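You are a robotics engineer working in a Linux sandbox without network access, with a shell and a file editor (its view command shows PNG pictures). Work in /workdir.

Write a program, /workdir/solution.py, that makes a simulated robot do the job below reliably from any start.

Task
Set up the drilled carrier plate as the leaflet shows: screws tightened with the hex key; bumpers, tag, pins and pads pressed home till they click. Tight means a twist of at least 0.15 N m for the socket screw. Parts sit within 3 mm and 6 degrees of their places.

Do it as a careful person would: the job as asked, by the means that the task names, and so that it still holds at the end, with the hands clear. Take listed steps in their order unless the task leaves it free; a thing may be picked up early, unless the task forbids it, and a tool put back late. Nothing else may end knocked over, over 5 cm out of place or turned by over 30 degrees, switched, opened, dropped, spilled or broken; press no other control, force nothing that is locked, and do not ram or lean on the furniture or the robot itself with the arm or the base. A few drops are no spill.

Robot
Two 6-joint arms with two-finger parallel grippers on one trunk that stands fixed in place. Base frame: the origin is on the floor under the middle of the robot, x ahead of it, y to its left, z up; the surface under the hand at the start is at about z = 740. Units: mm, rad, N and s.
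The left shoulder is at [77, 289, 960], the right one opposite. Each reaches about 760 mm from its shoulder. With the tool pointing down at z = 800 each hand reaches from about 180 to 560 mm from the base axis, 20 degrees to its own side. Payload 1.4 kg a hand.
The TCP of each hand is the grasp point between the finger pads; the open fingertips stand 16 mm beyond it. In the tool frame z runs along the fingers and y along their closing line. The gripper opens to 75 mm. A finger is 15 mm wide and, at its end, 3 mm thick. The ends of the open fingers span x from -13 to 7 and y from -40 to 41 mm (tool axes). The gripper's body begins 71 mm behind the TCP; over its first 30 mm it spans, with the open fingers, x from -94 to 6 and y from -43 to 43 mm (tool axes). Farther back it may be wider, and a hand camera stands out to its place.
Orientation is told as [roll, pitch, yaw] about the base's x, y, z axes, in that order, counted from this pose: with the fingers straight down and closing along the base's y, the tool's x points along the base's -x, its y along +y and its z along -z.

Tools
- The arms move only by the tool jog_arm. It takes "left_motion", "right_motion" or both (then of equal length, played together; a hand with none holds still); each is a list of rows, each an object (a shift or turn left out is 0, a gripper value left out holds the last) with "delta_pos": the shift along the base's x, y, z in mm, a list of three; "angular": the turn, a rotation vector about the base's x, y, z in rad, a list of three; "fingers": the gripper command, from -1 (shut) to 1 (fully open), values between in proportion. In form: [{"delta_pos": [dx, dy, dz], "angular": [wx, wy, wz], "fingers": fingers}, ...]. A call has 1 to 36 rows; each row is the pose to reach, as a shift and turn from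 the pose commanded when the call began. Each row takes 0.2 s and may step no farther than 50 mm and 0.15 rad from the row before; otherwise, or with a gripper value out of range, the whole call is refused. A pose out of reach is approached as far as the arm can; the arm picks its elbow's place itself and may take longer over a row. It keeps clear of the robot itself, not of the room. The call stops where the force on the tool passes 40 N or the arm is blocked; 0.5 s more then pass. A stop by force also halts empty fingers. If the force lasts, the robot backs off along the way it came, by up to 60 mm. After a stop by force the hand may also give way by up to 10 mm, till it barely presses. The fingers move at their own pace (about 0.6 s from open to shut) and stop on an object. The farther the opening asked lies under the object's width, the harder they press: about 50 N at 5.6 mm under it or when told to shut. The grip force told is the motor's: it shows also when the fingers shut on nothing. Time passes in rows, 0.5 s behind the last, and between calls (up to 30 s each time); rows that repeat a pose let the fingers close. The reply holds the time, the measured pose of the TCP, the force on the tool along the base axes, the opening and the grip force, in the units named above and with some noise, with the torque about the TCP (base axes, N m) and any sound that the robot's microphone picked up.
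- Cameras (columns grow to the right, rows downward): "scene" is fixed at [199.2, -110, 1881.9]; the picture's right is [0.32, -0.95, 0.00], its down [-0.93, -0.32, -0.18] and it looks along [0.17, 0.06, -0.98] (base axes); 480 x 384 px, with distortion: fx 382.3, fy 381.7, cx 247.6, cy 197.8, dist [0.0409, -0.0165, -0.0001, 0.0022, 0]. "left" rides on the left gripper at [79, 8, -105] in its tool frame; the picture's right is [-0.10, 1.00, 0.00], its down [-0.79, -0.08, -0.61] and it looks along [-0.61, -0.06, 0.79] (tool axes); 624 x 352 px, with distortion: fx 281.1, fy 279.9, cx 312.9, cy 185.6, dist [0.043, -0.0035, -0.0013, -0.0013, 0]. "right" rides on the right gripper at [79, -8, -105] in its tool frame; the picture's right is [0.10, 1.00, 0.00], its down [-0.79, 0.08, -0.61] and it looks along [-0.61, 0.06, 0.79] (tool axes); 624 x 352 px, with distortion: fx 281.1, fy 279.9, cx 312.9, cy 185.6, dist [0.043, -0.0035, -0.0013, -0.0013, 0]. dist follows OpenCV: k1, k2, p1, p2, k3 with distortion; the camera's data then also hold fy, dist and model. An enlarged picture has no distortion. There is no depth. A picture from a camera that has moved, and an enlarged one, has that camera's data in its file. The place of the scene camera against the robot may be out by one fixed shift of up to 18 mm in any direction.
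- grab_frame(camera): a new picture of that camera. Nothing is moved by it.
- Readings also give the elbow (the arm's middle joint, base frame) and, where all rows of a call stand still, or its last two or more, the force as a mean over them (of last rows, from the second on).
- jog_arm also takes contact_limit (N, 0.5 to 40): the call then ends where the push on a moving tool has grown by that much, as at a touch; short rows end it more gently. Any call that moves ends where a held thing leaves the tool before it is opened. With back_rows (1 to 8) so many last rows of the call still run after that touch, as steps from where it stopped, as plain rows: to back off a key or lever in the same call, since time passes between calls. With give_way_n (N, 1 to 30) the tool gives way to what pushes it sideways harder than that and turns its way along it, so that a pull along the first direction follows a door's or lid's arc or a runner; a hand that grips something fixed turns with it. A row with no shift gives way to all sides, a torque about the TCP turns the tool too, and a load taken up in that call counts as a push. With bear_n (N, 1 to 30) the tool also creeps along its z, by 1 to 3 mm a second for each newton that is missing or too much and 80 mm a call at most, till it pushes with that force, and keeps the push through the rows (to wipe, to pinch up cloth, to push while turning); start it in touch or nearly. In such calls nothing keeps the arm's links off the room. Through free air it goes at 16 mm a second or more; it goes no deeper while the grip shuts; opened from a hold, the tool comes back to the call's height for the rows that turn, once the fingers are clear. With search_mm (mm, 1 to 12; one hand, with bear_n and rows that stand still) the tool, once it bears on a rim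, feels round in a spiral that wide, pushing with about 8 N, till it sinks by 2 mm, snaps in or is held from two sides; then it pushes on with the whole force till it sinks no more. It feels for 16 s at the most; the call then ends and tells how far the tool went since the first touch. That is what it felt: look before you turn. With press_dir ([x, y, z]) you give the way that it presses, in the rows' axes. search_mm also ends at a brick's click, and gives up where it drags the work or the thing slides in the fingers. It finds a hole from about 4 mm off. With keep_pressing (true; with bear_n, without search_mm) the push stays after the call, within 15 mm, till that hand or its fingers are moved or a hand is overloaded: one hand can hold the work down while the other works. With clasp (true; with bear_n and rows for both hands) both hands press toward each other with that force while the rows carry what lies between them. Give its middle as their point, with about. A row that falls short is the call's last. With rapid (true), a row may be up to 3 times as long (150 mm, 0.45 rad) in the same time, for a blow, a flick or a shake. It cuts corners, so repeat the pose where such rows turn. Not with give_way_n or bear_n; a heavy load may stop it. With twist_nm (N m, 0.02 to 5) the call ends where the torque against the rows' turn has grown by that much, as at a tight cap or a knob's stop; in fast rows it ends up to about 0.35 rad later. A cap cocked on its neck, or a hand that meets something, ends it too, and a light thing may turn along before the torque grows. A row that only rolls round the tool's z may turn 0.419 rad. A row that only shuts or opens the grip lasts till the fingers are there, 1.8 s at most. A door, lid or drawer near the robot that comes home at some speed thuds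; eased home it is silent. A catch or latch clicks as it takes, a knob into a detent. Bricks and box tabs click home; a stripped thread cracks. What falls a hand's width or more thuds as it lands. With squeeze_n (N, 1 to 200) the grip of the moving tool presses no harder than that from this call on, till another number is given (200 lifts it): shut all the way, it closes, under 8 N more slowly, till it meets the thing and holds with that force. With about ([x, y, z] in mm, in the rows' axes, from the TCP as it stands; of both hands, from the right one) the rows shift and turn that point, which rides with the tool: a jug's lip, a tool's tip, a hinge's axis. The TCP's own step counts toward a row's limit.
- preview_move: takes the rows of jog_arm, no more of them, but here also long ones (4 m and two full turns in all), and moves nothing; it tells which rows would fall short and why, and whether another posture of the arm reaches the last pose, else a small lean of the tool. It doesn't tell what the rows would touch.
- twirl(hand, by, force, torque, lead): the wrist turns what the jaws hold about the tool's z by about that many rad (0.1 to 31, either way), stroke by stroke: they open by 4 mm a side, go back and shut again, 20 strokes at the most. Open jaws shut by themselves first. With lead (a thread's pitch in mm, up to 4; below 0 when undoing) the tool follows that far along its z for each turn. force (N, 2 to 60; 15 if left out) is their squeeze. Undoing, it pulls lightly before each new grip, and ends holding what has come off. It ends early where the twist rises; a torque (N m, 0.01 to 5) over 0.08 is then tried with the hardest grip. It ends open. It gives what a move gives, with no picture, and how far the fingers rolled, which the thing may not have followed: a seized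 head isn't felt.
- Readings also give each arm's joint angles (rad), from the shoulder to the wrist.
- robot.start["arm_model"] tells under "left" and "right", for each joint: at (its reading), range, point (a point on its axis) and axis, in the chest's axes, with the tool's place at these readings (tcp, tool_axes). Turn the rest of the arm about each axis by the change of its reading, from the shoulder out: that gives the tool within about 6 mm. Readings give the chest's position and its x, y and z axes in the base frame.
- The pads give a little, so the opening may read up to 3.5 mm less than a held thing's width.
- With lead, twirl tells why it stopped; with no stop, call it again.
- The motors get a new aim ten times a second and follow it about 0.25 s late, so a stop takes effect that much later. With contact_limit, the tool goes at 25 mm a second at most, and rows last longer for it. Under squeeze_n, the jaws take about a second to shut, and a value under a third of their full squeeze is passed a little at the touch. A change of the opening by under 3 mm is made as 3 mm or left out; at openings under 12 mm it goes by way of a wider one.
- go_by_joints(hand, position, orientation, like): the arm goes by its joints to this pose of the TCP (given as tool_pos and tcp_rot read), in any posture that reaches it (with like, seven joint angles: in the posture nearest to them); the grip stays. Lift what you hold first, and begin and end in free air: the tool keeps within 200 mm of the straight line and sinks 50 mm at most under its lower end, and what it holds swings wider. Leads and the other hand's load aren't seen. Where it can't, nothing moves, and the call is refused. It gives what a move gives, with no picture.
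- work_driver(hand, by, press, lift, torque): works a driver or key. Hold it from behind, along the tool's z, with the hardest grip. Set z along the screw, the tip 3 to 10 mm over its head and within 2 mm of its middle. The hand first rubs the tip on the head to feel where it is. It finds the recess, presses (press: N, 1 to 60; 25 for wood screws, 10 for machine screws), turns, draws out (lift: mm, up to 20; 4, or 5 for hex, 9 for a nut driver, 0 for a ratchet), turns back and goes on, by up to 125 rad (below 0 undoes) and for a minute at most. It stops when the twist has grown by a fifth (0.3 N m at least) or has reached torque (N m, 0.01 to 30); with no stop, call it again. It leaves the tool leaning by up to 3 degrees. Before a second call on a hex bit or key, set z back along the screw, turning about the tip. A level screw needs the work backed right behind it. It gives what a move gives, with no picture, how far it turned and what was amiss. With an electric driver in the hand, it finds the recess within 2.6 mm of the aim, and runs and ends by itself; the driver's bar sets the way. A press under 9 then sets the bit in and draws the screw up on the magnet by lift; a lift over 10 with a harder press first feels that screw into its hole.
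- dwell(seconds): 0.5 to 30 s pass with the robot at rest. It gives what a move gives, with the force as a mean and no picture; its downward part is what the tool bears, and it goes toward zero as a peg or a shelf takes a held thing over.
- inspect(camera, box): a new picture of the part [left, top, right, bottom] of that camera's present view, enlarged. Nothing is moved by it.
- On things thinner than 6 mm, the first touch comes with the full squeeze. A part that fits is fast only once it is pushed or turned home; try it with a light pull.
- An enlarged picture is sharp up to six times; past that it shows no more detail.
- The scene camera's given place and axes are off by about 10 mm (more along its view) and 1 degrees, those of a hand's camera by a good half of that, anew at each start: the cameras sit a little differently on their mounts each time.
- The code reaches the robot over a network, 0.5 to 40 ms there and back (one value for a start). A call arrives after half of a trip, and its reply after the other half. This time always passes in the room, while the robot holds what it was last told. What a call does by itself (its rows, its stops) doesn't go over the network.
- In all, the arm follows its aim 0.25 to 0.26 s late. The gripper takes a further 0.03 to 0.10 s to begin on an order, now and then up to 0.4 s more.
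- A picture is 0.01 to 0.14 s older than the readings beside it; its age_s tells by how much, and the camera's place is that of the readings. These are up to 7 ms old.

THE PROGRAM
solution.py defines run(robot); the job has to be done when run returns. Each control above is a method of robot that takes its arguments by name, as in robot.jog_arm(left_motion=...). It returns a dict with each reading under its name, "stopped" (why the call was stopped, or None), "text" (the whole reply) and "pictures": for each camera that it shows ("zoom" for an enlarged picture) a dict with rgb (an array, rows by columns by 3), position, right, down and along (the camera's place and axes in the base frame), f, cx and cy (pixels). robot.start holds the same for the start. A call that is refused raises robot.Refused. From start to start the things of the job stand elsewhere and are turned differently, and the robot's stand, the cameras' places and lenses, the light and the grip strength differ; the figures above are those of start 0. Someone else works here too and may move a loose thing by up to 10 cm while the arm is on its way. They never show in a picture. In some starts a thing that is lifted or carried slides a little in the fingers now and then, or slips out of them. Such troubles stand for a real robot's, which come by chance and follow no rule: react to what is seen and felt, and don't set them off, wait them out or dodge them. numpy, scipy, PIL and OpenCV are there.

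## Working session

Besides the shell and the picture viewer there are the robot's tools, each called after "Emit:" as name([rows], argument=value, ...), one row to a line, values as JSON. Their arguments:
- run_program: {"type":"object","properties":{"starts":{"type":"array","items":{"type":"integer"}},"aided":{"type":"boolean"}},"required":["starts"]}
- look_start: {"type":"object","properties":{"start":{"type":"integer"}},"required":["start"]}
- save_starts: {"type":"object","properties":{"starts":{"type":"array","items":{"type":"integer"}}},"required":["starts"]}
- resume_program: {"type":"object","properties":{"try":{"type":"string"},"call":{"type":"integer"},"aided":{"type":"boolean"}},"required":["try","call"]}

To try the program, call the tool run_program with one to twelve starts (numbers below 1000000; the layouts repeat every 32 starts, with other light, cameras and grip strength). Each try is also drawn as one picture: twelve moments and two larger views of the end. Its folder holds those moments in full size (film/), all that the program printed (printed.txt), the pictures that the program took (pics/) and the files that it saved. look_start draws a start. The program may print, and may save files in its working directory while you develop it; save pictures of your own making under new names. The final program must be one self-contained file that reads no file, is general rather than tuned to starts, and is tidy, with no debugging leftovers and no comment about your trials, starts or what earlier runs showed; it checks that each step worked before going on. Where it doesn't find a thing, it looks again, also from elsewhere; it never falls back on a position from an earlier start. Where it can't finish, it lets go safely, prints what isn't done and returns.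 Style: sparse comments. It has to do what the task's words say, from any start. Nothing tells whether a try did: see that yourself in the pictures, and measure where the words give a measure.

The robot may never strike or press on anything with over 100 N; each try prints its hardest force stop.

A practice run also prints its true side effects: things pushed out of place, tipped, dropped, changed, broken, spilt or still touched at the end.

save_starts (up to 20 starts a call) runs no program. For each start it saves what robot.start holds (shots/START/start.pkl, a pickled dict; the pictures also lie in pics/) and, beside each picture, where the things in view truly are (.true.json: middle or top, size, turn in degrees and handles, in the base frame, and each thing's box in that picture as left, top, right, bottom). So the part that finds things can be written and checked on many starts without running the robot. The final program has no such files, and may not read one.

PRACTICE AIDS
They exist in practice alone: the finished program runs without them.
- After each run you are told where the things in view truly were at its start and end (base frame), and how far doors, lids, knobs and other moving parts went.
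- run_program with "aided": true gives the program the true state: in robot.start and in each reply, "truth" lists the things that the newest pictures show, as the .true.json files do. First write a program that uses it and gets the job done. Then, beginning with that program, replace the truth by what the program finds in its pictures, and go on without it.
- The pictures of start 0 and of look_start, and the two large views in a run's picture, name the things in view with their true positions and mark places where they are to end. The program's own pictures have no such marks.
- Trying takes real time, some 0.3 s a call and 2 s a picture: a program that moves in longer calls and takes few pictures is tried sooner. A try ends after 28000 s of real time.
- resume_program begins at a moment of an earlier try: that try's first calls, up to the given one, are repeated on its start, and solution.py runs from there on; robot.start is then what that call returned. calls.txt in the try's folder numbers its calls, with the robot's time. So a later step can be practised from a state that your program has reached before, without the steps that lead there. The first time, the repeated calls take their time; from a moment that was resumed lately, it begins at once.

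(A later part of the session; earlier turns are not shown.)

```bash
cd /workdir; ps aux | grep -c t84; cat /tmp/a.txt /tmp/b.txt | cut -c1-200; wc -l src/*; cat dev/plan.py; cat dev/drive.py; cat solution.py
```

```text
3
9  [] [(array([406., 472., 746.]), 83, np.float64(0.34), 0.64), (array([482., 508., 746.]), 83, np.float64(0.61), 0.56)] UNSURE [] 22
0  [] [(array([280., 226., 746.]), 83, np.float64(0.84), 0.52), (array([279., 107., 746.]), 83, np.float64(0.71), 0.55)] UNSURE [] 43
4  [] [(array([322., -13., 744.]), 83, np.float64(0.53), 0.58), (array([261.,  47., 746.]), 83, np.float64(0.57), 0.57)] UNSURE [] 53
6  [] [(array([539., 312., 743.]), 81, np.float64(0.71), 0.63), (array([227.,  57., 746.]), 83, np.float64(0.79), 0.38)] UNSURE [('screw', np.float64(0.79), 0.38)] 54
8  [] [(array([439.,  82., 746.]), 83, np.float64(0.72), 0.48), (array([483., 525., 746.]), 83, np.float64(0.7), 0.51)] UNSURE [('hex key', np.float64(0.5), 0.4), ('gold post', np.float64(0.52), 0.39)
11  [] [(array([399., 299., 746.]), 83, np.float64(0.57), 0.68), (array([552., 427., 746.]), 83, np.float64(0.59), 0.6)] UNSURE [('gold post', np.float64(0.23), 0.46)] 44
13  [] [(array([579., 443., 746.]), 83, np.float64(0.48), 0.59), (array([360., 214., 745.]), 81, np.float64(0.71), 0.62)] UNSURE [('thick pin', np.float64(0.77), 0.34)] 49
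21  [] [(array([385., 129., 744.]), 81, np.float64(0.68), 0.63), (array([517., 372., 762.]), 29, np.float64(0.62), 0.51)] UNSURE [('thick pin', np.float64(0.5), 0.46)] 37
2  [] [(array([344., 224., 744.]), 82, np.float64(0.66), 0.59), (array([486., 227., 746.]), 83, np.float64(0.77), 0.48)] UNSURE [] 51
5  [] [(array([382., 482., 746.]), 83, np.float64(0.71), 0.69), (array([636., 283., 746.]), 83, np.float64(0.61), 0.64)] UNSURE [] 43
7  [] [(array([329., 374., 746.]), 83, np.float64(0.76), 0.54), (array([649., 240., 746.]), 83, np.float64(0.59), 0.58)] UNSURE [] 45
10  [] [(array([246., 460., 743.]), 81, np.float64(0.73), 0.61), (array([343., 516., 746.]), 83, np.float64(0.52), 0.58)] UNSURE [('gold post', np.float64(0.42), 0.36)] 50
12  [] [(array([349., 411., 746.]), 83, np.float64(0.64), 0.67), (array([568., 158., 746.]), 83, np.float64(0.52), 0.5)] UNSURE [] 40
14  [] [(array([386., 489., 746.]), 83, np.float64(0.62), 0.6), (array([649., 473., 743.]), 78, np.float64(0.55), 0.63)] UNSURE [('thick pin', np.float64(0.78), 0.37)] 48
    99 src/a_geom.py
   312 src/b_shapes.py
   186 src/c_vision.py
   315 src/d_arm.py
    73 src/e_plate.py
   263 src/f_world.py
   349 src/g_plan.py
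   181 src/h_moves.py
   178 src/i_hands.py
   157 src/j_fit.py
   172 src/k_screws.py
   197 src/l_job.py
  2482 total
SPAN=1150;STRIP=(32,38)
def select(job):
    job.steps=job.steps[:2] if startno()%32 in (0,2,6,12,13,19) else job.steps[2:]
exec(open('/workdir/dev/plan.py').read())
def hook(tag,job,*a):
    if tag in('seat','screws','survey'): checkpoint(job,tag)
    if tag=='survey':
        print('survey',f"t {job.link.reply['t']:.0f}",check_world(job.world,startno()));select(job)
    if tag=='turned' and startno() in STRIP:
        arm,seat,at,turn,still,inside=a
        if still==3 and inside and 'right' in seat.name:
            for T in (.7,1.,1.4):
                for _ in range(2):
                    arm.bear(at(turn,job.offset(arm,seat)[2]),-5*EZ,arm.grip[:3,3],-T*EZ)
                    turn-=wrap(turn-heading((inv(seat.pose)@arm.pose()@arm.grip)[:3,0]))
                    note('more',T,np.degrees(turn),job.offset(arm,seat),np.array(job.link.reply[arm.name+'_torque']),job.link.heard)
HOOKS.append(hook)
def run(robot):
    job,spy=restore(robot);LIMIT[0]=robot.start['t']+SPAN
    try:
        if job is None: job=Job(spy);job.run()
        else: job.survey=lambda:None;steps=job.steps;lib.make_steps=lambda w:steps;job.run()
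    except Abort: print('ABORT')
    finally:
        pickle.dump(LANDS,open('lands.pkl','wb'));print(f"t {spy.t:.0f} calls {spy.n} cpu {time.process_time():.0f}")
import sys
sys.path.insert(0,'/workdir/dev')
from harness import *
exec(open('/workdir/dev/drive.py').read())
```

```bash
cd /workdir; cat dev/mock.py; cat dev/harness.py
```

```text
"""python mock.py [-c] [-f RATE] [-v] LAYOUT... : kinematic dry run of Job.work over the true layouts"""
import lib,traceback,copy
from lib import *
from t30 import true_world
G=lib.__dict__
args=sys.argv[1:];COLL='-c' in args;VERB='-v' in args;RATE=0.
if '-f' in args: i=args.index('-f');RATE=float(args[i+1]);del args[i:i+2]
args=[a for a in args if a[0]!='-']
NOTEFILE[0]=sys.stdout if VERB else open('/dev/null','w')
class S: pass
def where(): return '<'.join(f.name for f in traceback.extract_stack()[::-1] if '/src/' in f.filename and f.name not in('follow','line','glide','persist','work','<genexpr>'))[:70]
def chance(k=1): return S.rng.random()<RATE*k
def call(self,name,**a): self.reply['t']+=a.get('seconds',0);return self.reply
Link.call=call
def setw(arm,w): arm.link.reply[arm.name+'_grip_width']=w
def play(self,joints,width=None,**o):
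    self.link.reply['t']+=.2*len(joints)+.5;S.calls+=1
    self.command=self.motors=self.links=joints[-1]
    if width is not None:
        setw(self,S.width if width==0 else width)
        self.link.reply[self.name+'_finger_force']=50*(width==0)
Arm.play=play
Arm.joints=lambda s:s.goal
Arm.load=lambda s,q,w:0*q
_follow=Arm.follow
def collide(arm,path,width):
    job=S.job;W=job.world;qs=[arm.goal]
    for q in path: qs+=list(np.linspace(qs[-1],q,int(abs(q-qs[-1]).max()/.04)+2)[1:])
    held=[a.held for a in job.arms];w=arm.width()
    for i,q in enumerate(qs[1:]):
        if i==3 and width: w=width
        M=arm.pose(q);P=apply(M,hand_cloud(arm,w,True)[0]);nh=len(hand_cloud(arm,w)[0])
        if P[:,2].min()>1010: continue
        for name,sh,T in [('plate',PLATE,W.plate),('bench',Shape().add_solid(box(-213,482,-615,606,-30,0)),W.bench.pose)]+[(t.kind.name,t.shape,t.pose) for t in W.things if t not in held]:
            Q=apply(inv(T),P);k=np.flatnonzero(norm(Q-sh.middle,axis=1)<sh.radius+1)
            if len(k):
                d=sh.distance(Q[k]);j=d.argmin()
                if d[j]<-.6 and (k[j]<nh or not any(s in where() for s in('enter','push','tighten','set_down','pick','return_key','rise<take_key'))):
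                    key=(where(),name,'hand' if k[j]<nh else 'held');S.coll[key]=min(S.coll.get(key,0),round(d[j],1))
        o=job.other(arm)
        if hand_distance([M],hand_cloud(arm,w),o)<0 and 'hand_over' not in where(): S.coll[(where(),'other hand','')]=-1
def follow(self,path,learn=.3,press=0.,**o):
    if min(joint_slack(q) for q in path)<0: S.coll[(where(),'limit','')]=-1
    if COLL: collide(self,path,o.get('width'))
    _follow(self,path,0,press,**o)
    if self.held and len(path)>2 and chance(.3):
        print('   *slip',self.held.kind.name,where());t=self.held;setw(self,0.)
        S.drop[t]=next(iter(resting_poses(S.job.world,Room(S.job.world,t),t.kind,t.kind.rests[-1:])[::-1]));raise Stopped('the held thing left the tool')
    if chance(.1): print('   *stop',where());raise Stopped('force')
Arm.follow=follow
def bear(self,M,force,point,torque=(0,0,0),step=15.):
    seat=S.seat
    if norm(torque):
        d=min(S.left,.08);S.left-=d
        M=shift(seat.pose[:3,3])@frame(rz(-d))@shift(-seat.pose[:3,3])@M
    if force[2]<0 and seat is not None and self.held:
        h=apply(inv(seat.pose)@M,self.grip[:3,3])[2];to=0 if seat.kind not in CLICKING or -force[2]>13 else min(h,3)
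        if seat.kind is not KEY and chance(.5): to=h
        M=shift(0,0,to-h)@M
        if seat.kind in CLICKING and to==0: self.link.heard+='heard: a snap'
    if joint_slack(self.solve(M))<0: S.coll[(where(),'limit','')]=-1
    if COLL: collide(self,[self.solve(M)],None)
    self.goal=self.solve(M);self.glide([self.goal],rest=2)
Arm.bear=bear
class V: pass
def look(self,points=None,least=104):
    v=V();v.joints,v.arm,v.hand=self.goal,self,self.hand();self.place(v);S.pics+=1;return v
Arm.look=look
def mfit(shape,M,shots,sigma,pivot=None,blockers=(),search=True,colour=None):
    if blockers: blockers(shots[0][0])
    if chance(.5): print('   *nofit',where());return Fit(M,np.eye(6),.1,100)
    return Fit(M,np.eye(6),.9,100)
G['fit']=mfit;G['colour_fill']=lambda *a:1.;G['find_plate']=lambda views:None
World.coverage=lambda s,v,P:1.*(norm(P-v.pose[:3,3],axis=1)<420)
World.find_fixture=lambda s,v,k:[]
def find_missing(self,views,kinds=None):
    for t in S.all:
        if t not in self.things and len(self.all(t.kind))<t.kind.count:
            u=Thing(t.kind,S.drop.pop(t,t.pose));S.all[S.all.index(t)]=u;self.things.append(u)
World.find_missing=find_missing
def wrap_method(cls,name,pre):
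    f=getattr(cls,name)
    def g(self,*a,**k): pre(self,*a,**k);return f(self,*a,**k)
    setattr(cls,name,g)
wrap_method(Handler,'grip',lambda s,arm,thing,leg,o:setattr(S,'width',leg.width-1.5 if not chance() else 0.))
wrap_method(Fitter,'push',lambda s,arm,seat,*a:setattr(S,'seat',seat))
def pre_tighten(s,arm,seat): S.seat,S.left=socket(seat),1.9
wrap_method(Screwer,'tighten',pre_tighten)
def pre_stroke(s,arm,screw,grasp,first,span): S.width=12.;S.sunk[screw]=S.sunk.get(screw,0)+.8*span*PITCH/6.283
wrap_method(Screwer,'stroke',pre_stroke)
_sh=Screwer.screw_height
def screw_height(s,arm,seat,doubt):
    _sh(s,arm,seat,doubt);S.z0.setdefault(seat.thing,seat.pose[2,3]);return S.z0[seat.thing]-S.sunk.get(seat.thing,0)-seat.pose[2,3]
Screwer.screw_height=screw_height
if hasattr(Job,'drag'):
    wrap_method(Job,'drag',lambda s,*a:setattr(S,'width',0.))
_note=G['note']
def mnote(*a):
    if a[0]=='=====':
        legs=a[3]
        if len(legs)>2 or a[6]>8 or a[5]>44: S.routes.append(f"{a[2]}:"+''.join(('^' if l[1] else '_')+l[0][0]+str(l[3]) for l in legs)+f">{a[5]:.0f}={a[6]:.0f}")
    if a[0]=='drag': S.routes.append(f'DRAG {a[1:]}')
    if a[0] not in('land','view'): _note(*a)
G['note']=mnote
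for n in [int(a) for a in args] or LAYOUTS:
    W,arms=true_world(n);t0=time.time()
    for t in W.all(KEY): t.pose=t.pose@shift(0,0,TABLE+BLOCK.height-KEY.stub-t.pose[2,3])
    job=Job.__new__(Job);job.link,job.arms,job.world,job.rng=arms[0].link,arms,W,np.random.default_rng(0)
    S.job,S.rng,S.calls,S.pics,S.coll,S.routes,S.sunk,S.z0,S.all,S.drop,S.seat=job,np.random.default_rng(n),0,0,{},[],{},{},list(W.things),{},None
    job.link.reply=dict(job.link.reply,t=0.)
    for a in arms: a.goal=a.command=a.motors=a.links=parked(a)
    job.survey=lambda:None
    print(f'--- {n}',W.plate[:2,3].round(),flush=True)
    try: job.run()
    except Exception: traceback.print_exc(file=sys.stdout)
    print(f"    sim {job.link.reply['t']:.0f}s calls {S.calls} pics {S.pics} cpu {time.time()-t0:.0f}s",' '.join(S.routes))
    for k,v in S.coll.items(): print('    COLL',k,v)
import lib,io
from lib import *
KINDS={k.name:k for k in (LEAFLET,TRAY,RACK,BLOCK,KEY,*PARTS,Kind('plate','steel',1,PLATE))}
class P(pickle.Pickler):
    def persistent_id(s,o):
        if isinstance(o,Kind) and o.name in KINDS: return ('k',o.name)
        if isinstance(o,Shape):
            for k in KINDS.values():
                if o is k.shape: return ('s',k.name)
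        if isinstance(o,Spy): return ('r','')
class U(pickle.Unpickler):
    def persistent_load(s,i): return KINDS[i[1]] if i[0]=='k' else KINDS[i[1]].shape if i[0]=='s' else s.robot
class Abort(BaseException): pass
LIMIT=[1e9]
class Spy:
    def __init__(s,robot): s.robot,s.start,s.Refused,s.n,s.log=robot,robot.start,robot.Refused,0,open('log.txt','w');NOTEFILE[0]=s.log;s.t=0
    def __getattr__(s,name):
        def f(**a):
            if s.t>LIMIT[0]: raise Abort()
            t0=time.time();r=getattr(s.robot,name)(**a);s.n+=1;s.t=r.get('t',s.t)
            extra=r['text'] if name not in('jog_arm','inspect','grab_frame') or r.get('stopped') or any(w in r['text'].lower() for w in('click','thud','crack','heard','sound','short')) else ''
            extra=' | '.join(l for l in extra.split('\n') if not l.startswith(('left_','right_','chest','t:')) and 'joints allow a turn' not in l)
            if r.get('stopped'): print('STOPTEXT',r['text'],file=s.log)
            print(s.n,name,r.get('t'),f'w{time.time()-t0:.1f} c{time.process_time():.0f}',{k:(len(v) if 'motion' in k else v) for k,v in a.items()},extra[:400],file=s.log,flush=True);return r
        return f
def startno(): return int(os.getcwd().split('start')[-1].split('_')[0])
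def checkpoint(job,tag=''):
    spy=job.link.robot;os.makedirs('/workdir/dev/ck',exist_ok=True)
    job.link.reply={k:v for k,v in job.link.reply.items() if k not in('pictures','truth')}
    with open(f"/workdir/dev/ck/{startno()}_{job.link.reply['t']:.1f}.pkl",'wb') as f: P(f).dump((job,spy.n))
    print(f"CK {tag} call {spy.n} t {job.link.reply['t']:.1f} cpu {time.process_time():.0f}",file=spy.log,flush=True)
def load_ck(path,robot=None):
    with open(path,'rb') as f: u=U(f);u.robot=robot;o=u.load()
    return o
def restore(robot):
    spy=Spy(robot)
    if robot.start['t']==0: return None,spy
    c=min(glob.glob(f'/workdir/dev/ck/{startno()}_*.pkl'),key=lambda p:(round(abs(float(p.split('_')[-1][:-4])-robot.start['t']),1),-os.path.getmtime(p)))
    job,spy.n=load_ck(c,spy);[a.__dict__.setdefault(k,np.zeros(6)) for a in job.arms for k in ('drift','side')];print('resumed',os.path.basename(c),'at',robot.start['t']);job.link.reply=robot.start if 'left_tool_pos' in robot.start else job.link.reply
    return job,spy
def keep(views,name):
    pickle.dump([{k:v for k,v in w.__dict__.items() if k not in('arm','hand','tones')}|dict(name=w.arm.name,eye=w.arm.eye,wood=w.arm.wood,width=2*w.hand.hulls[0][0,1]) for w in views],open(name,'wb'))
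def kept(name):
    out=[]
    def stream(p):
        with open(p,'rb') as f:
            while f.peek(1): yield pickle.load(f)
    for d in pickle.load(open(name,'rb')) if name.endswith('.pkl') else stream(glob.glob(f'/workdir/runs/{name}*/views.pk')[0]):
        v=View.__new__(View);v.__dict__.update(d);v.hand=make_hand(d['width']);v.arm=type('A',(),dict(wood=d['wood'],name=d['name'],eye=d['eye']));out.append(v)
    return out
def check_world(W,n):
    G=inv(gauge(W.plate));msg=[]
    for t in truth(n):
        k=TRUE[t['name']];c=[(norm(apply(G,x.middle())-t['centre']),i,x) for i,x in enumerate(W.all(k))]
        if not c or min(c)[0]>8: msg.append(f"MISS {k.name} {t['centre']} {min(c)[0] if c else 0:.0f}");continue
        e,_,x=min(c);tilt=np.degrees(angle(x.pose[:3,2],EZ))
        if abs(tilt-t['tilt'])>9: msg.append(f"tilt {k.name} {tilt:.0f}/{t['tilt']}")
        elif k is GUIDE and abs(wrap(heading((G@x.pose)[:3,0])-np.radians(t['yaw'])))>.15: msg.append(f"yaw {np.degrees(heading((G@x.pose)[:3,0])):.0f}/{t['yaw']}")
    return msg+[f'count {k.name} {len(W.all(k))}' for k in (LEAFLET,TRAY,RACK,BLOCK,KEY,*PARTS) if len(W.all(k))!=k.count]
```

```bash
cd /workdir; cat src/g_plan.py
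```

```text
# ---------------------------------------------------------------- room for the hands

class Room:
    """Height maps of all that stands about, widened by growing margins."""
    CELL, CORNER, SIZE = 2.0, np.array([-100.0, -900]), (620, 900)
    WIDENING = (1, 2, 3, 5, 7, 10, 14)

    def __init__(self, world, *without):
        top = np.full(self.SIZE, 1000, np.float32)
        low, high = world.bench.kind.corners.min(0), world.bench.kind.corners.max(0)
        self.fill(top, box(low[0] - 400, high[0], low[1] - 300, high[1] + 55, 0, 150), world.bench.pose, 600)
        self.fill(top, box(low[0] - 400, high[0], low[1] - 45, high[1] + 55, -1, 0), world.bench.pose, 600)
        self.fill(top, box(-100, 170, -450, 450, 0, 870), np.eye(4))
        for base in BASES.values():
            self.fill(top, prism(circle(*base[:2], 70, 8), 0, 1050), np.eye(4))
        for shape, pose in [(PLATE, world.plate)] + [(thing.shape, thing.pose) for thing in world.things if thing not in without]:
            for hull in shape.hulls:
                self.fill(top, hull, pose)
        maps = []
        for step in range(1, self.WIDENING[-1] + 1):
            top = cv2.dilate(top, cv2.getStructuringElement(cv2.MORPH_CROSS if step % 2 == 0 else cv2.MORPH_RECT, (3, 3)))
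            maps += [top] * (step in self.WIDENING)
        self.maps = np.array(maps).ravel()

    def fill(self, top, hull, pose, carve=0):
        P = apply(pose, hull)
        first, last = (np.clip(np.int32((corner[:2] - self.CORNER) // self.CELL + extra), 0, self.SIZE)
                       for corner, extra in ((P.min(0), 0), (P.max(0), 1)))
        x, y = (self.CORNER[i] + self.CELL * (np.arange(first[i], last[i], dtype=np.float32) + 0.5) for i in (0, 1))
        above, below = np.float32(P[:, 2].max()), np.float32(0)
        for a, b, c, d in np.float32(planes(P)):
            z = -d - a * x[:, None] - b * y
            z = z / c if abs(c) > 0.02 else 1e4 * (z - c * np.float32(P[:, 2].mean()) + 0.3)
            above, below = (np.minimum(above, z), below) if c >= -0.02 else (above, np.maximum(below, z))
        patch = top[first[0]:last[0], first[1]:last[1]]
        patch[...] = np.where(above > np.maximum(below, P[:, 2].min()), above if carve else np.maximum(above, patch), patch)

    def lack(self, tools, cloud, ease=0):
        """How far each tool pose would have to rise for the cloud to be clear; ease asks for more room."""
        points, grade = cloud
        level = np.minimum(np.array([0, 1, 3])[grade] + (0, 1, 2, 4)[ease], len(self.WIDENING) - 1)
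        air = np.array([(1.2, 2.5, 6), (1.2, 3.5, 10), (1.2, 5, 15), (18, 20, 24)], np.float32)[ease, grade]
        P = np.float32(tools[:, :3, :3]) @ points.T + np.float32(tools[:, :3, 3:])
        i, j = (np.int32((P[:, k] - self.CORNER[k]) / self.CELL).clip(0, self.SIZE[k] - 1) for k in (0, 1))
        return (self.maps.take((level * self.SIZE[0] + i) * self.SIZE[1] + j) + air - P[:, 2]).max(1, initial=-99)


def make_hand_points():
    hand = make_hand(0)
    fine, coarse = hand.surface(7), hand.surface(20)
    return np.float32(np.vstack([fine[(fine[:, 2] > -25) | (fine[:, 0] > 20)], coarse[(coarse[:, 2] <= -25) & (coarse[:, 0] <= 20)]]))


HAND_POINTS = make_hand_points()


def hand_cloud(arm, width, loaded=False, stroke=0):
    """Points on the hand and on what it holds, each with a grade of how much room it needs."""
    points = HAND_POINTS[(HAND_POINTS[:, 1] != 0) | (HAND_POINTS[:, 2] < -72)]
    inner = HAND_POINTS[(HAND_POINTS[:, 1] == 0) & (HAND_POINTS[:, 2] >= -72)]
    moving = np.sign(points[:, 1]) * ((points[:, 2] > -61) | (abs(points[:, 1]) == 31))
    points = np.vstack([points + np.outer(moving, EY) * width / 2,
                        *(inner + side * EY * w / 2 for side in (1, -1) for w in {width, width - stroke})])
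    grade = np.int32(points[:, 2] < -5) + ((points[:, 2] < -45) & (points[:, 0] < 60))
    points = points * arm.mirror
    if loaded and arm.held:
        points = np.vstack([points, apply(arm.grip, arm.held.kind.cloud)])
    return np.float32(points), np.r_[grade, np.zeros(len(points) - len(grade), int)]


def reach_cost(arm, tools):
    """Infinite where a pose, or the way up from it, is out of reach; else the more, the nearer the joints' limits."""
    slack = joint_slack(arm.rough(tools))
    return np.where((slack > 0.13) & (joint_slack(arm.rough(shift(0, 0, 30) @ tools)) > 0.05), 4 * np.maximum(0.42 - slack, 0), np.inf)


def pose_costs(arm, room, tools, widths, spare):
    """The cost of each tool pose (grasp by turn) with the fingers open by so much more than the grasp's width."""
    costs = reach_cost(arm, tools)
    for width in np.unique(widths):
        cloud = hand_cloud(arm, min(width + spare, 75), stroke=spare)
        left = np.isfinite(costs) & (widths == width)[:, None]
        for ease, penalty in enumerate((np.inf, 1.2, 0.4)):
            tight = room.lack(tools[left], cloud, ease) > 0
            costs[left] += np.where(tight, penalty, 0)
            left[left] = ~tight
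    return costs


# ---------------------------------------------------------------- grasps and routes

FINGER_FACE = planes(np.array([(6, 16), (-6.5, 16), (7, -71), (-92, -71), (-88, -48), (-32, -14)]))
# For each kind, where it can be held: the width there, the zone along its axis, and heights within the zone.
ZONES = {SCREW: ((13, 25, 33, (28.5, 30.5, 33)), (7.8, 0, 25, (4, 9, 15))),
         TAG: ((28, 10, 22, (13, 16, 19, 20.5)), (8, 0, 10, (0, 2))),
         BUMPER: ((28, 0, 18, (5, 7.5, 10, 13, 15.5)),),
         PAD: ((24, 0, 14, (4, 7.3, 9, 10.6, 12.5)),),
         THIN_PIN: ((20, 14.5, 54, (22, 34, 46)), (12, 55, 80, (66,))),
         THICK_PIN: ((24, 14.5, 54, (22, 34, 46)), (16, 55, 80, (66,))),
         SHORT_POST: ((20, 14.5, 44, (20, 29, 39)), (11.8, 1, 14.5, (5,))),
         TALL_POST: ((20, 14.5, 64, (23, 40, 56)),),
         GUIDE: ((50, 0, 18, (5, 7.5, 10, 12.5, 15)), (42, 0, 18, (7.3, 8.8, 10.2))),
         KEY: ((72, KEY_LENGTH - 22, KEY_LENGTH, (KEY_LENGTH - 11,)), (16, KEY_LENGTH - 22, KEY_LENGTH, (KEY_LENGTH - 11,)))}


def off_finger(P):
    return (P[:, ::2] @ FINGER_FACE[:, :2].T + FINGER_FACE[:, 2]).max(1)


class Leg:
    """A stretch of a thing's route, in one hand. The grasp is the tool's pose in the thing's frame."""

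    def __init__(self, arm, grasp, width, cost, take=None, before=None, leave=None, aloft=False):
        self.arm, self.grasp, self.width, self.cost = arm, grasp, width, cost
        self.take, self.before, self.leave, self.aloft = take, before, leave, aloft

    def chain(self):
        return (self.before.chain() if self.before else []) + [self]


@functools.lru_cache
def grasps(kind):
    found, points = [], kind.shape.surface(2.5)
    for zone, (width, z0, z1, heights) in enumerate(ZONES[kind]):
        across = zone and not kind.round
        ahead = 8 * EX * (kind is GUIDE and not across)
        axis = np.outer(np.arange(z0 + 0.25, z1, 0.5), EZ) + ahead
        for height, lean, depth in itertools.product(heights, np.radians([*range(-180, 180, 15), 38, 50, 55]), (10, 13, 15.5) if kind is SCREW else (10,)):
            R = rz(across * np.pi / 2) @ ry(-lean) @ DOWN
            grasp = frame(R, height * EZ + ahead - depth * R[:, 2])
            touch = 0.5 * np.sum(off_finger(apply(inv(grasp), axis)) < -0.3)
            body = apply(inv(grasp), points)
            if touch < 5 or body[:, 2].min() < -55 or (off_finger(body[abs(body[:, 1]) > width / 2 + 0.3]) < 1.8).any():
                continue
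            if kind is GUIDE and across and height - 6 * np.cos(lean) - 6 * abs(np.sin(lean)) > 2.4:
                continue
            end_on = kind.round and kind.height > 50 and abs(unit(apply(grasp, (79, 0, -105)))[2]) > 0.975
            found.append(Leg(None, grasp, width, 2 * end_on + 0.12 * max(0, 14 - touch) * kind.round + 0.015 * abs(height - kind.shape.middle[2]) +
                             0.1 * (depth - 10) + (1.5 if across and kind is GUIDE else 0.3 * zone)))
    return found


def spins(count):
    return np.array([frame(rz(a)) for a in np.arange(count) * 2 * np.pi / count])


def stack(legs):
    return np.array([leg.grasp for leg in legs]), np.array([leg.width for leg in legs]), np.array([leg.cost for leg in legs])


def stances(arm, room, kind, pose, legs, spare, exact=False):
    """For each leg, the cheapest tool pose at a thing in this pose, and its cost; exact keeps the grasp unturned."""
    grasp, widths, _ = stack(legs)
    tools = pose @ spins(24) @ grasp[:, None] if kind.round else pose @ grasp[:, None]
    if not kind.round and not exact:
        turned = np.diag([-1, -1, 1, 1]) @ grasp
        turned[:, 0, 3] += 16 * (kind is GUIDE) * (widths == 50)
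        tools = np.concatenate([tools, pose @ turned[:, None]], 1)
    costs = pose_costs(arm, room, tools, widths, spare)
    costs += 1.6 * (1 + tools[..., 2, 2]) + 4 * np.maximum(-tools[..., 2, 0] - 0.55, 0) + 0.25 * (1 + tools[..., 0, 0])
    if abs(pose[2, 2]) < 0.9:
        costs += 6 * abs(tools[..., 2, 1])
    best = costs.argmin(1)
    return tools[np.arange(len(legs)), best], costs.min(1)


def pickups(arms, room, kind, pose, before=None, leave=None, cost=0):
    found = []
    for arm in arms:
        for option, tool, extra in zip(grasps(kind), *stances(arm, room, kind, pose, grasps(kind), 9)):
            if np.isfinite(extra):
                grasp = option.grasp if kind.round else inv(pose) @ tool
                found.append(Leg(arm, grasp, option.width, cost + option.cost + extra, tool, before, leave))
    return found


def setdowns(room, kind, pose, legs, overshoot=0):
    """The legs that can put the thing in this pose, each as (cost, leg, tool pose)."""
    found = []
    for arm in dict.fromkeys(leg.arm for leg in legs):
        own = [leg for leg in legs if leg.arm is arm]
        tools, costs = stances(arm, room, kind, shift(0, 0, -overshoot) @ pose, own, 7, True)
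        found += [(leg.cost + extra, leg, tool) for leg, tool, extra in zip(own, shift(0, 0, overshoot) @ tools, costs)]
    return sorted((option for option in found if np.isfinite(option[0])), key=lambda option: option[0])


def resting_poses(world, room, kind, tilts):
    """Poses in which the thing can rest, at these tilts, on free spots between the arms."""
    spots, radius = np.mgrid[240:560:10, -260:261:10, 0:1].reshape(3, -1).T * 1.0, kind.shape.radius
    floors = world.floor(spots[:, None] + np.c_[circle(0, 0, radius + 6, 8), np.zeros(8)])
    spots[:, 2] = floors[:, 0]
    rings = np.vstack([prism(circle(0, 0, r, 12), 2, 2)[::2] for r in (0.4 * radius, radius)])
    free = room.lack(np.array([shift(spot) for spot in spots]), (np.float32(rings), np.full(24, 2)), 1) < 10
    spots, poses = spots[free & (np.ptp(floors, axis=1) == 0) & (world.inside(spots) > radius + 15)], []
    for _ in range(5):
        if len(spots):
            spot = spots[np.argmin(norm(spots[:, :2] - (370, 0), axis=1))]
            spots = spots[norm(spots - spot, axis=1) > 60]
            for tilt in tilts:
                lift = -((kind.corners - kind.shape.middle) @ ry(tilt)[2]).min()
                poses += [shift(spot + lift * EZ) @ spin @ frame(ry(tilt)) @ shift(-kind.shape.middle)
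                          for spin in spins(1 if kind.round and np.sin(tilt) < 0.01 else 8)]
    return poses


def relays(world, arms, room, kind, legs):
    """The legs that follow from setting the thing down on a free spot."""
    return [further for pose in resting_poses(world, room, kind, [0]) for cost, leg, tool in setdowns(room, kind, pose, legs)[:1]
            for further in pickups(arms, room, kind, pose, leg, tool, cost + 2)]


def meetings(kind):
    """Poses between the arms in which a thing can change hands, by direction of its axis and turn about it."""
    k = np.arange(40) + 0.5
    axes = [frame(rz(2.4 * i) @ ry(np.arccos(1 - i / 20))) for i in k]
    return np.array([shift(x, 0, z) @ R @ spins(8) @ shift(-kind.shape.middle * EZ) for x, z in ((340, 1000), (430, 960)) for R in axes])


def meeting_costs(arm, room, poses, legs):
    tools = poses @ stack(legs)[0][:, None, None]
    slack = np.minimum(joint_slack(arm.rough(tools)), joint_slack(arm.rough(tools @ shift(0, 0, -45))) + 0.1)
    wrist = (tools @ (-44, 0, -166, 1))[..., :3]
    good = (slack > 0.25) & (wrist[..., 1] * np.sign(arm.base[1]) > 45) & (wrist[..., 2] > 930) & (wrist[..., 0] > 200)
    good &= (tools @ (90, 0, -120, 1))[..., 2] > 890
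    looks_up = 0.79 * tools[..., 2, 2] - 0.61 * tools[..., 2, 0]
    return np.float32(np.where(good, 2 * np.maximum(0.6 - slack, 0) + 0.8 * (1 + looks_up), np.inf))


def handovers(arms, room, kind, legs, options):
    """The legs that follow from passing the thing to the other hand, which takes it by one of the options."""
    poses, found = meetings(kind), []
    for giver, taker in (arms, arms[::-1]):
        given = sorted((leg for leg in legs if leg.arm is giver), key=lambda leg: leg.cost)[:40]
        if not given or not options[taker]:
            continue
        give, take = meeting_costs(giver, room, poses, given), meeting_costs(taker, room, poses, options[taker])
        turns = np.arange(0, 8, 1 if kind.round else 4)
        for option, costs in zip(options[taker], take):
            total = give[:, None] + np.stack([np.roll(costs, -turn, 1) for turn in turns])
            cheapest = total.min((2, 3)) + stack(given)[2][:, None]
            best = None
            for g, t in zip(*np.unravel_index(np.argsort(cheapest, axis=None), cheapest.shape)):
                if cheapest[g, t] >= (best[0] if best else np.inf):
                    break
                apart = hands_apart(given[g], taker, option, turns[t])
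                cost = cheapest[g, t] + 0.3 * max(0, 9 - apart)
                if apart > 3 and (not best or cost < best[0]):
                    best = cost, g, t
            if best:
                cost, g, t = best
                pose = poses[np.unravel_index(total[g, t].argmin(), costs.shape)]
                grasp = spins(8)[turns[t]] @ option.grasp
                found.append(Leg(taker, grasp, option.width, cost + option.cost + 3, pose @ grasp, given[g], pose @ given[g].grasp, True))
    return found


def hands_apart(first, taker, second, turn):
    """The clearance between two hands on one thing, each part way open."""
    relative = inv(first.grasp) @ frame(rz(turn * np.pi / 4)) @ second.grasp
    if norm(relative[:3, 3]) < 9:
        return 0
    least = np.inf
    for a, b, M, arm in ((first, second, relative, taker), (second, first, inv(relative), first.arm)):
        for spare in (0, 9):
            least = min(least, make_hand(a.width + 9 - spare).distance(apply(M, sparse_cloud(arm, b.width + spare)) * arm.mirror * (1, -1, 1)).min())
            if least < 3:
                return least
    return least


@functools.lru_cache(50)
def sparse_cloud(arm, width):
    points = hand_cloud(arm, width)[0]
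    return points[np.unique(points // np.where(points[:, 2:] > -5, 1, np.where(points[:, 2:] > -45, 9, 30)), axis=0, return_index=True)[1]]


def plan_route(world, arms, thing, seats):
    """The cheapest way to bring the thing into one of the seats: its legs, the seat, and the last tool pose."""
    kind, room = thing.kind, Room(world, thing)
    held = [Leg(arm, inv(arm.grip), arm.span, 0) for arm in arms if arm.held is thing]
    legs, ends = held or pickups(arms, room, kind, thing.pose), []
    for depth in range(3):
        for seat in seats:
            ends += [(cost + 3.5 * angle(tool[:3, 2], -EZ) ** 3, leg.chain(), seat, tool)
                     for cost, leg, tool in setdowns(room, kind, seat.pose, legs, -1.5 if legs is held else 2.5)]
        best = min(ends, key=lambda end: end[0], default=None)
        if depth == 2 or best and (depth or best[0] < 3.8):
            return best
        further = relays(world, arms, room, kind, legs) if legs and kind in (GUIDE, BUMPER, PAD) and depth < 2 else []
        if not further and depth < 2:
            options = {}
            for arm in arms:
                own = [Leg(arm, option.grasp, option.width, option.cost) for option in grasps(kind)]
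                options[arm] = [leg for seat in seats for _, leg, _ in setdowns(room, kind, seat.pose, own, 2.5)[:14]]
                options[arm] += [leg for leg in own if depth == 0 and round(12 * angle(leg.grasp[:3, 2], EZ) / np.pi) % 3 == 0]
            further = handovers(arms, room, kind, legs, options)
        legs = further


class Seat:
    """Where a part belongs: its pose there, how far above that it first meets its counterpart, and the seat it rests on."""

    def __init__(self, world, name, kind, x, y, z, entry, yaw=0.0, under=None):
        self.world, self.name, self.kind, self.entry, self.under = world, name, kind, entry, under
        self.local, self.thing = frame(rz(yaw), (x, y, z)), None
        self.clicked = self.done = self.tight = False
        self.started = max(entry - 8, 0.5 * entry + 0.5)
        self.landmarks = Shape().add_shape(under.landmarks, np.eye(4)).add_shape(under.kind.shape, under.local) if under else PLATE

    def below(self):
        return [self.under.thing, *self.under.below()] if self.under else []

    @property
    def root(self):
        return self.world.plate

    @property
    def pose(self):
        return self.root @ self.local


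class KeyStand(Seat):
    """The key's place in its block."""

    def __init__(self, world, key):
        local = inv(world.all(BLOCK)[0].pose) @ key.pose
        super().__init__(world, 'the key block', KEY, 0, 0, BLOCK.height - KEY.stub, KEY.stub, heading(local[:3, 0]))
        self.landmarks = BLOCK.shape

    @property
    def root(self):
        return self.world.all(BLOCK)[0].pose


def make_steps(world):
    """The leaflet's steps, each a list of seats."""
    def hole(name, kind, depth):
        return Seat(world, name, kind, *HOLES[name][:2], -depth, depth)

    guides = [Seat(world, name, GUIDE, 0, side * 124, 0, 11, side * np.pi / 2) for name, side in (('left', 1), ('right', -1))]
    posts = [hole(name, kind, 14.5) for name, kind in (('D', SHORT_POST), ('E', SHORT_POST), ('A', TALL_POST), ('C', TALL_POST))]
    return [guides,
            [Seat(world, guide.name, SCREW, *HOLES[guide.name][:2], -0.5, 17.5, under=guide) for guide in guides],
            [hole('tag', TAG, 10)] + [Seat(world, f'corner {i + 1}', BUMPER, x, y, 0, 13) for i, (x, y) in enumerate(STUDS)],
            [hole('thin', THIN_PIN, 14.5), hole('thick', THICK_PIN, 14.5)],
            posts,
            [Seat(world, post.name, PAD, *post.local[:2, 3], post.kind.height - 22.5, 8, under=post) for post in posts]]
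```

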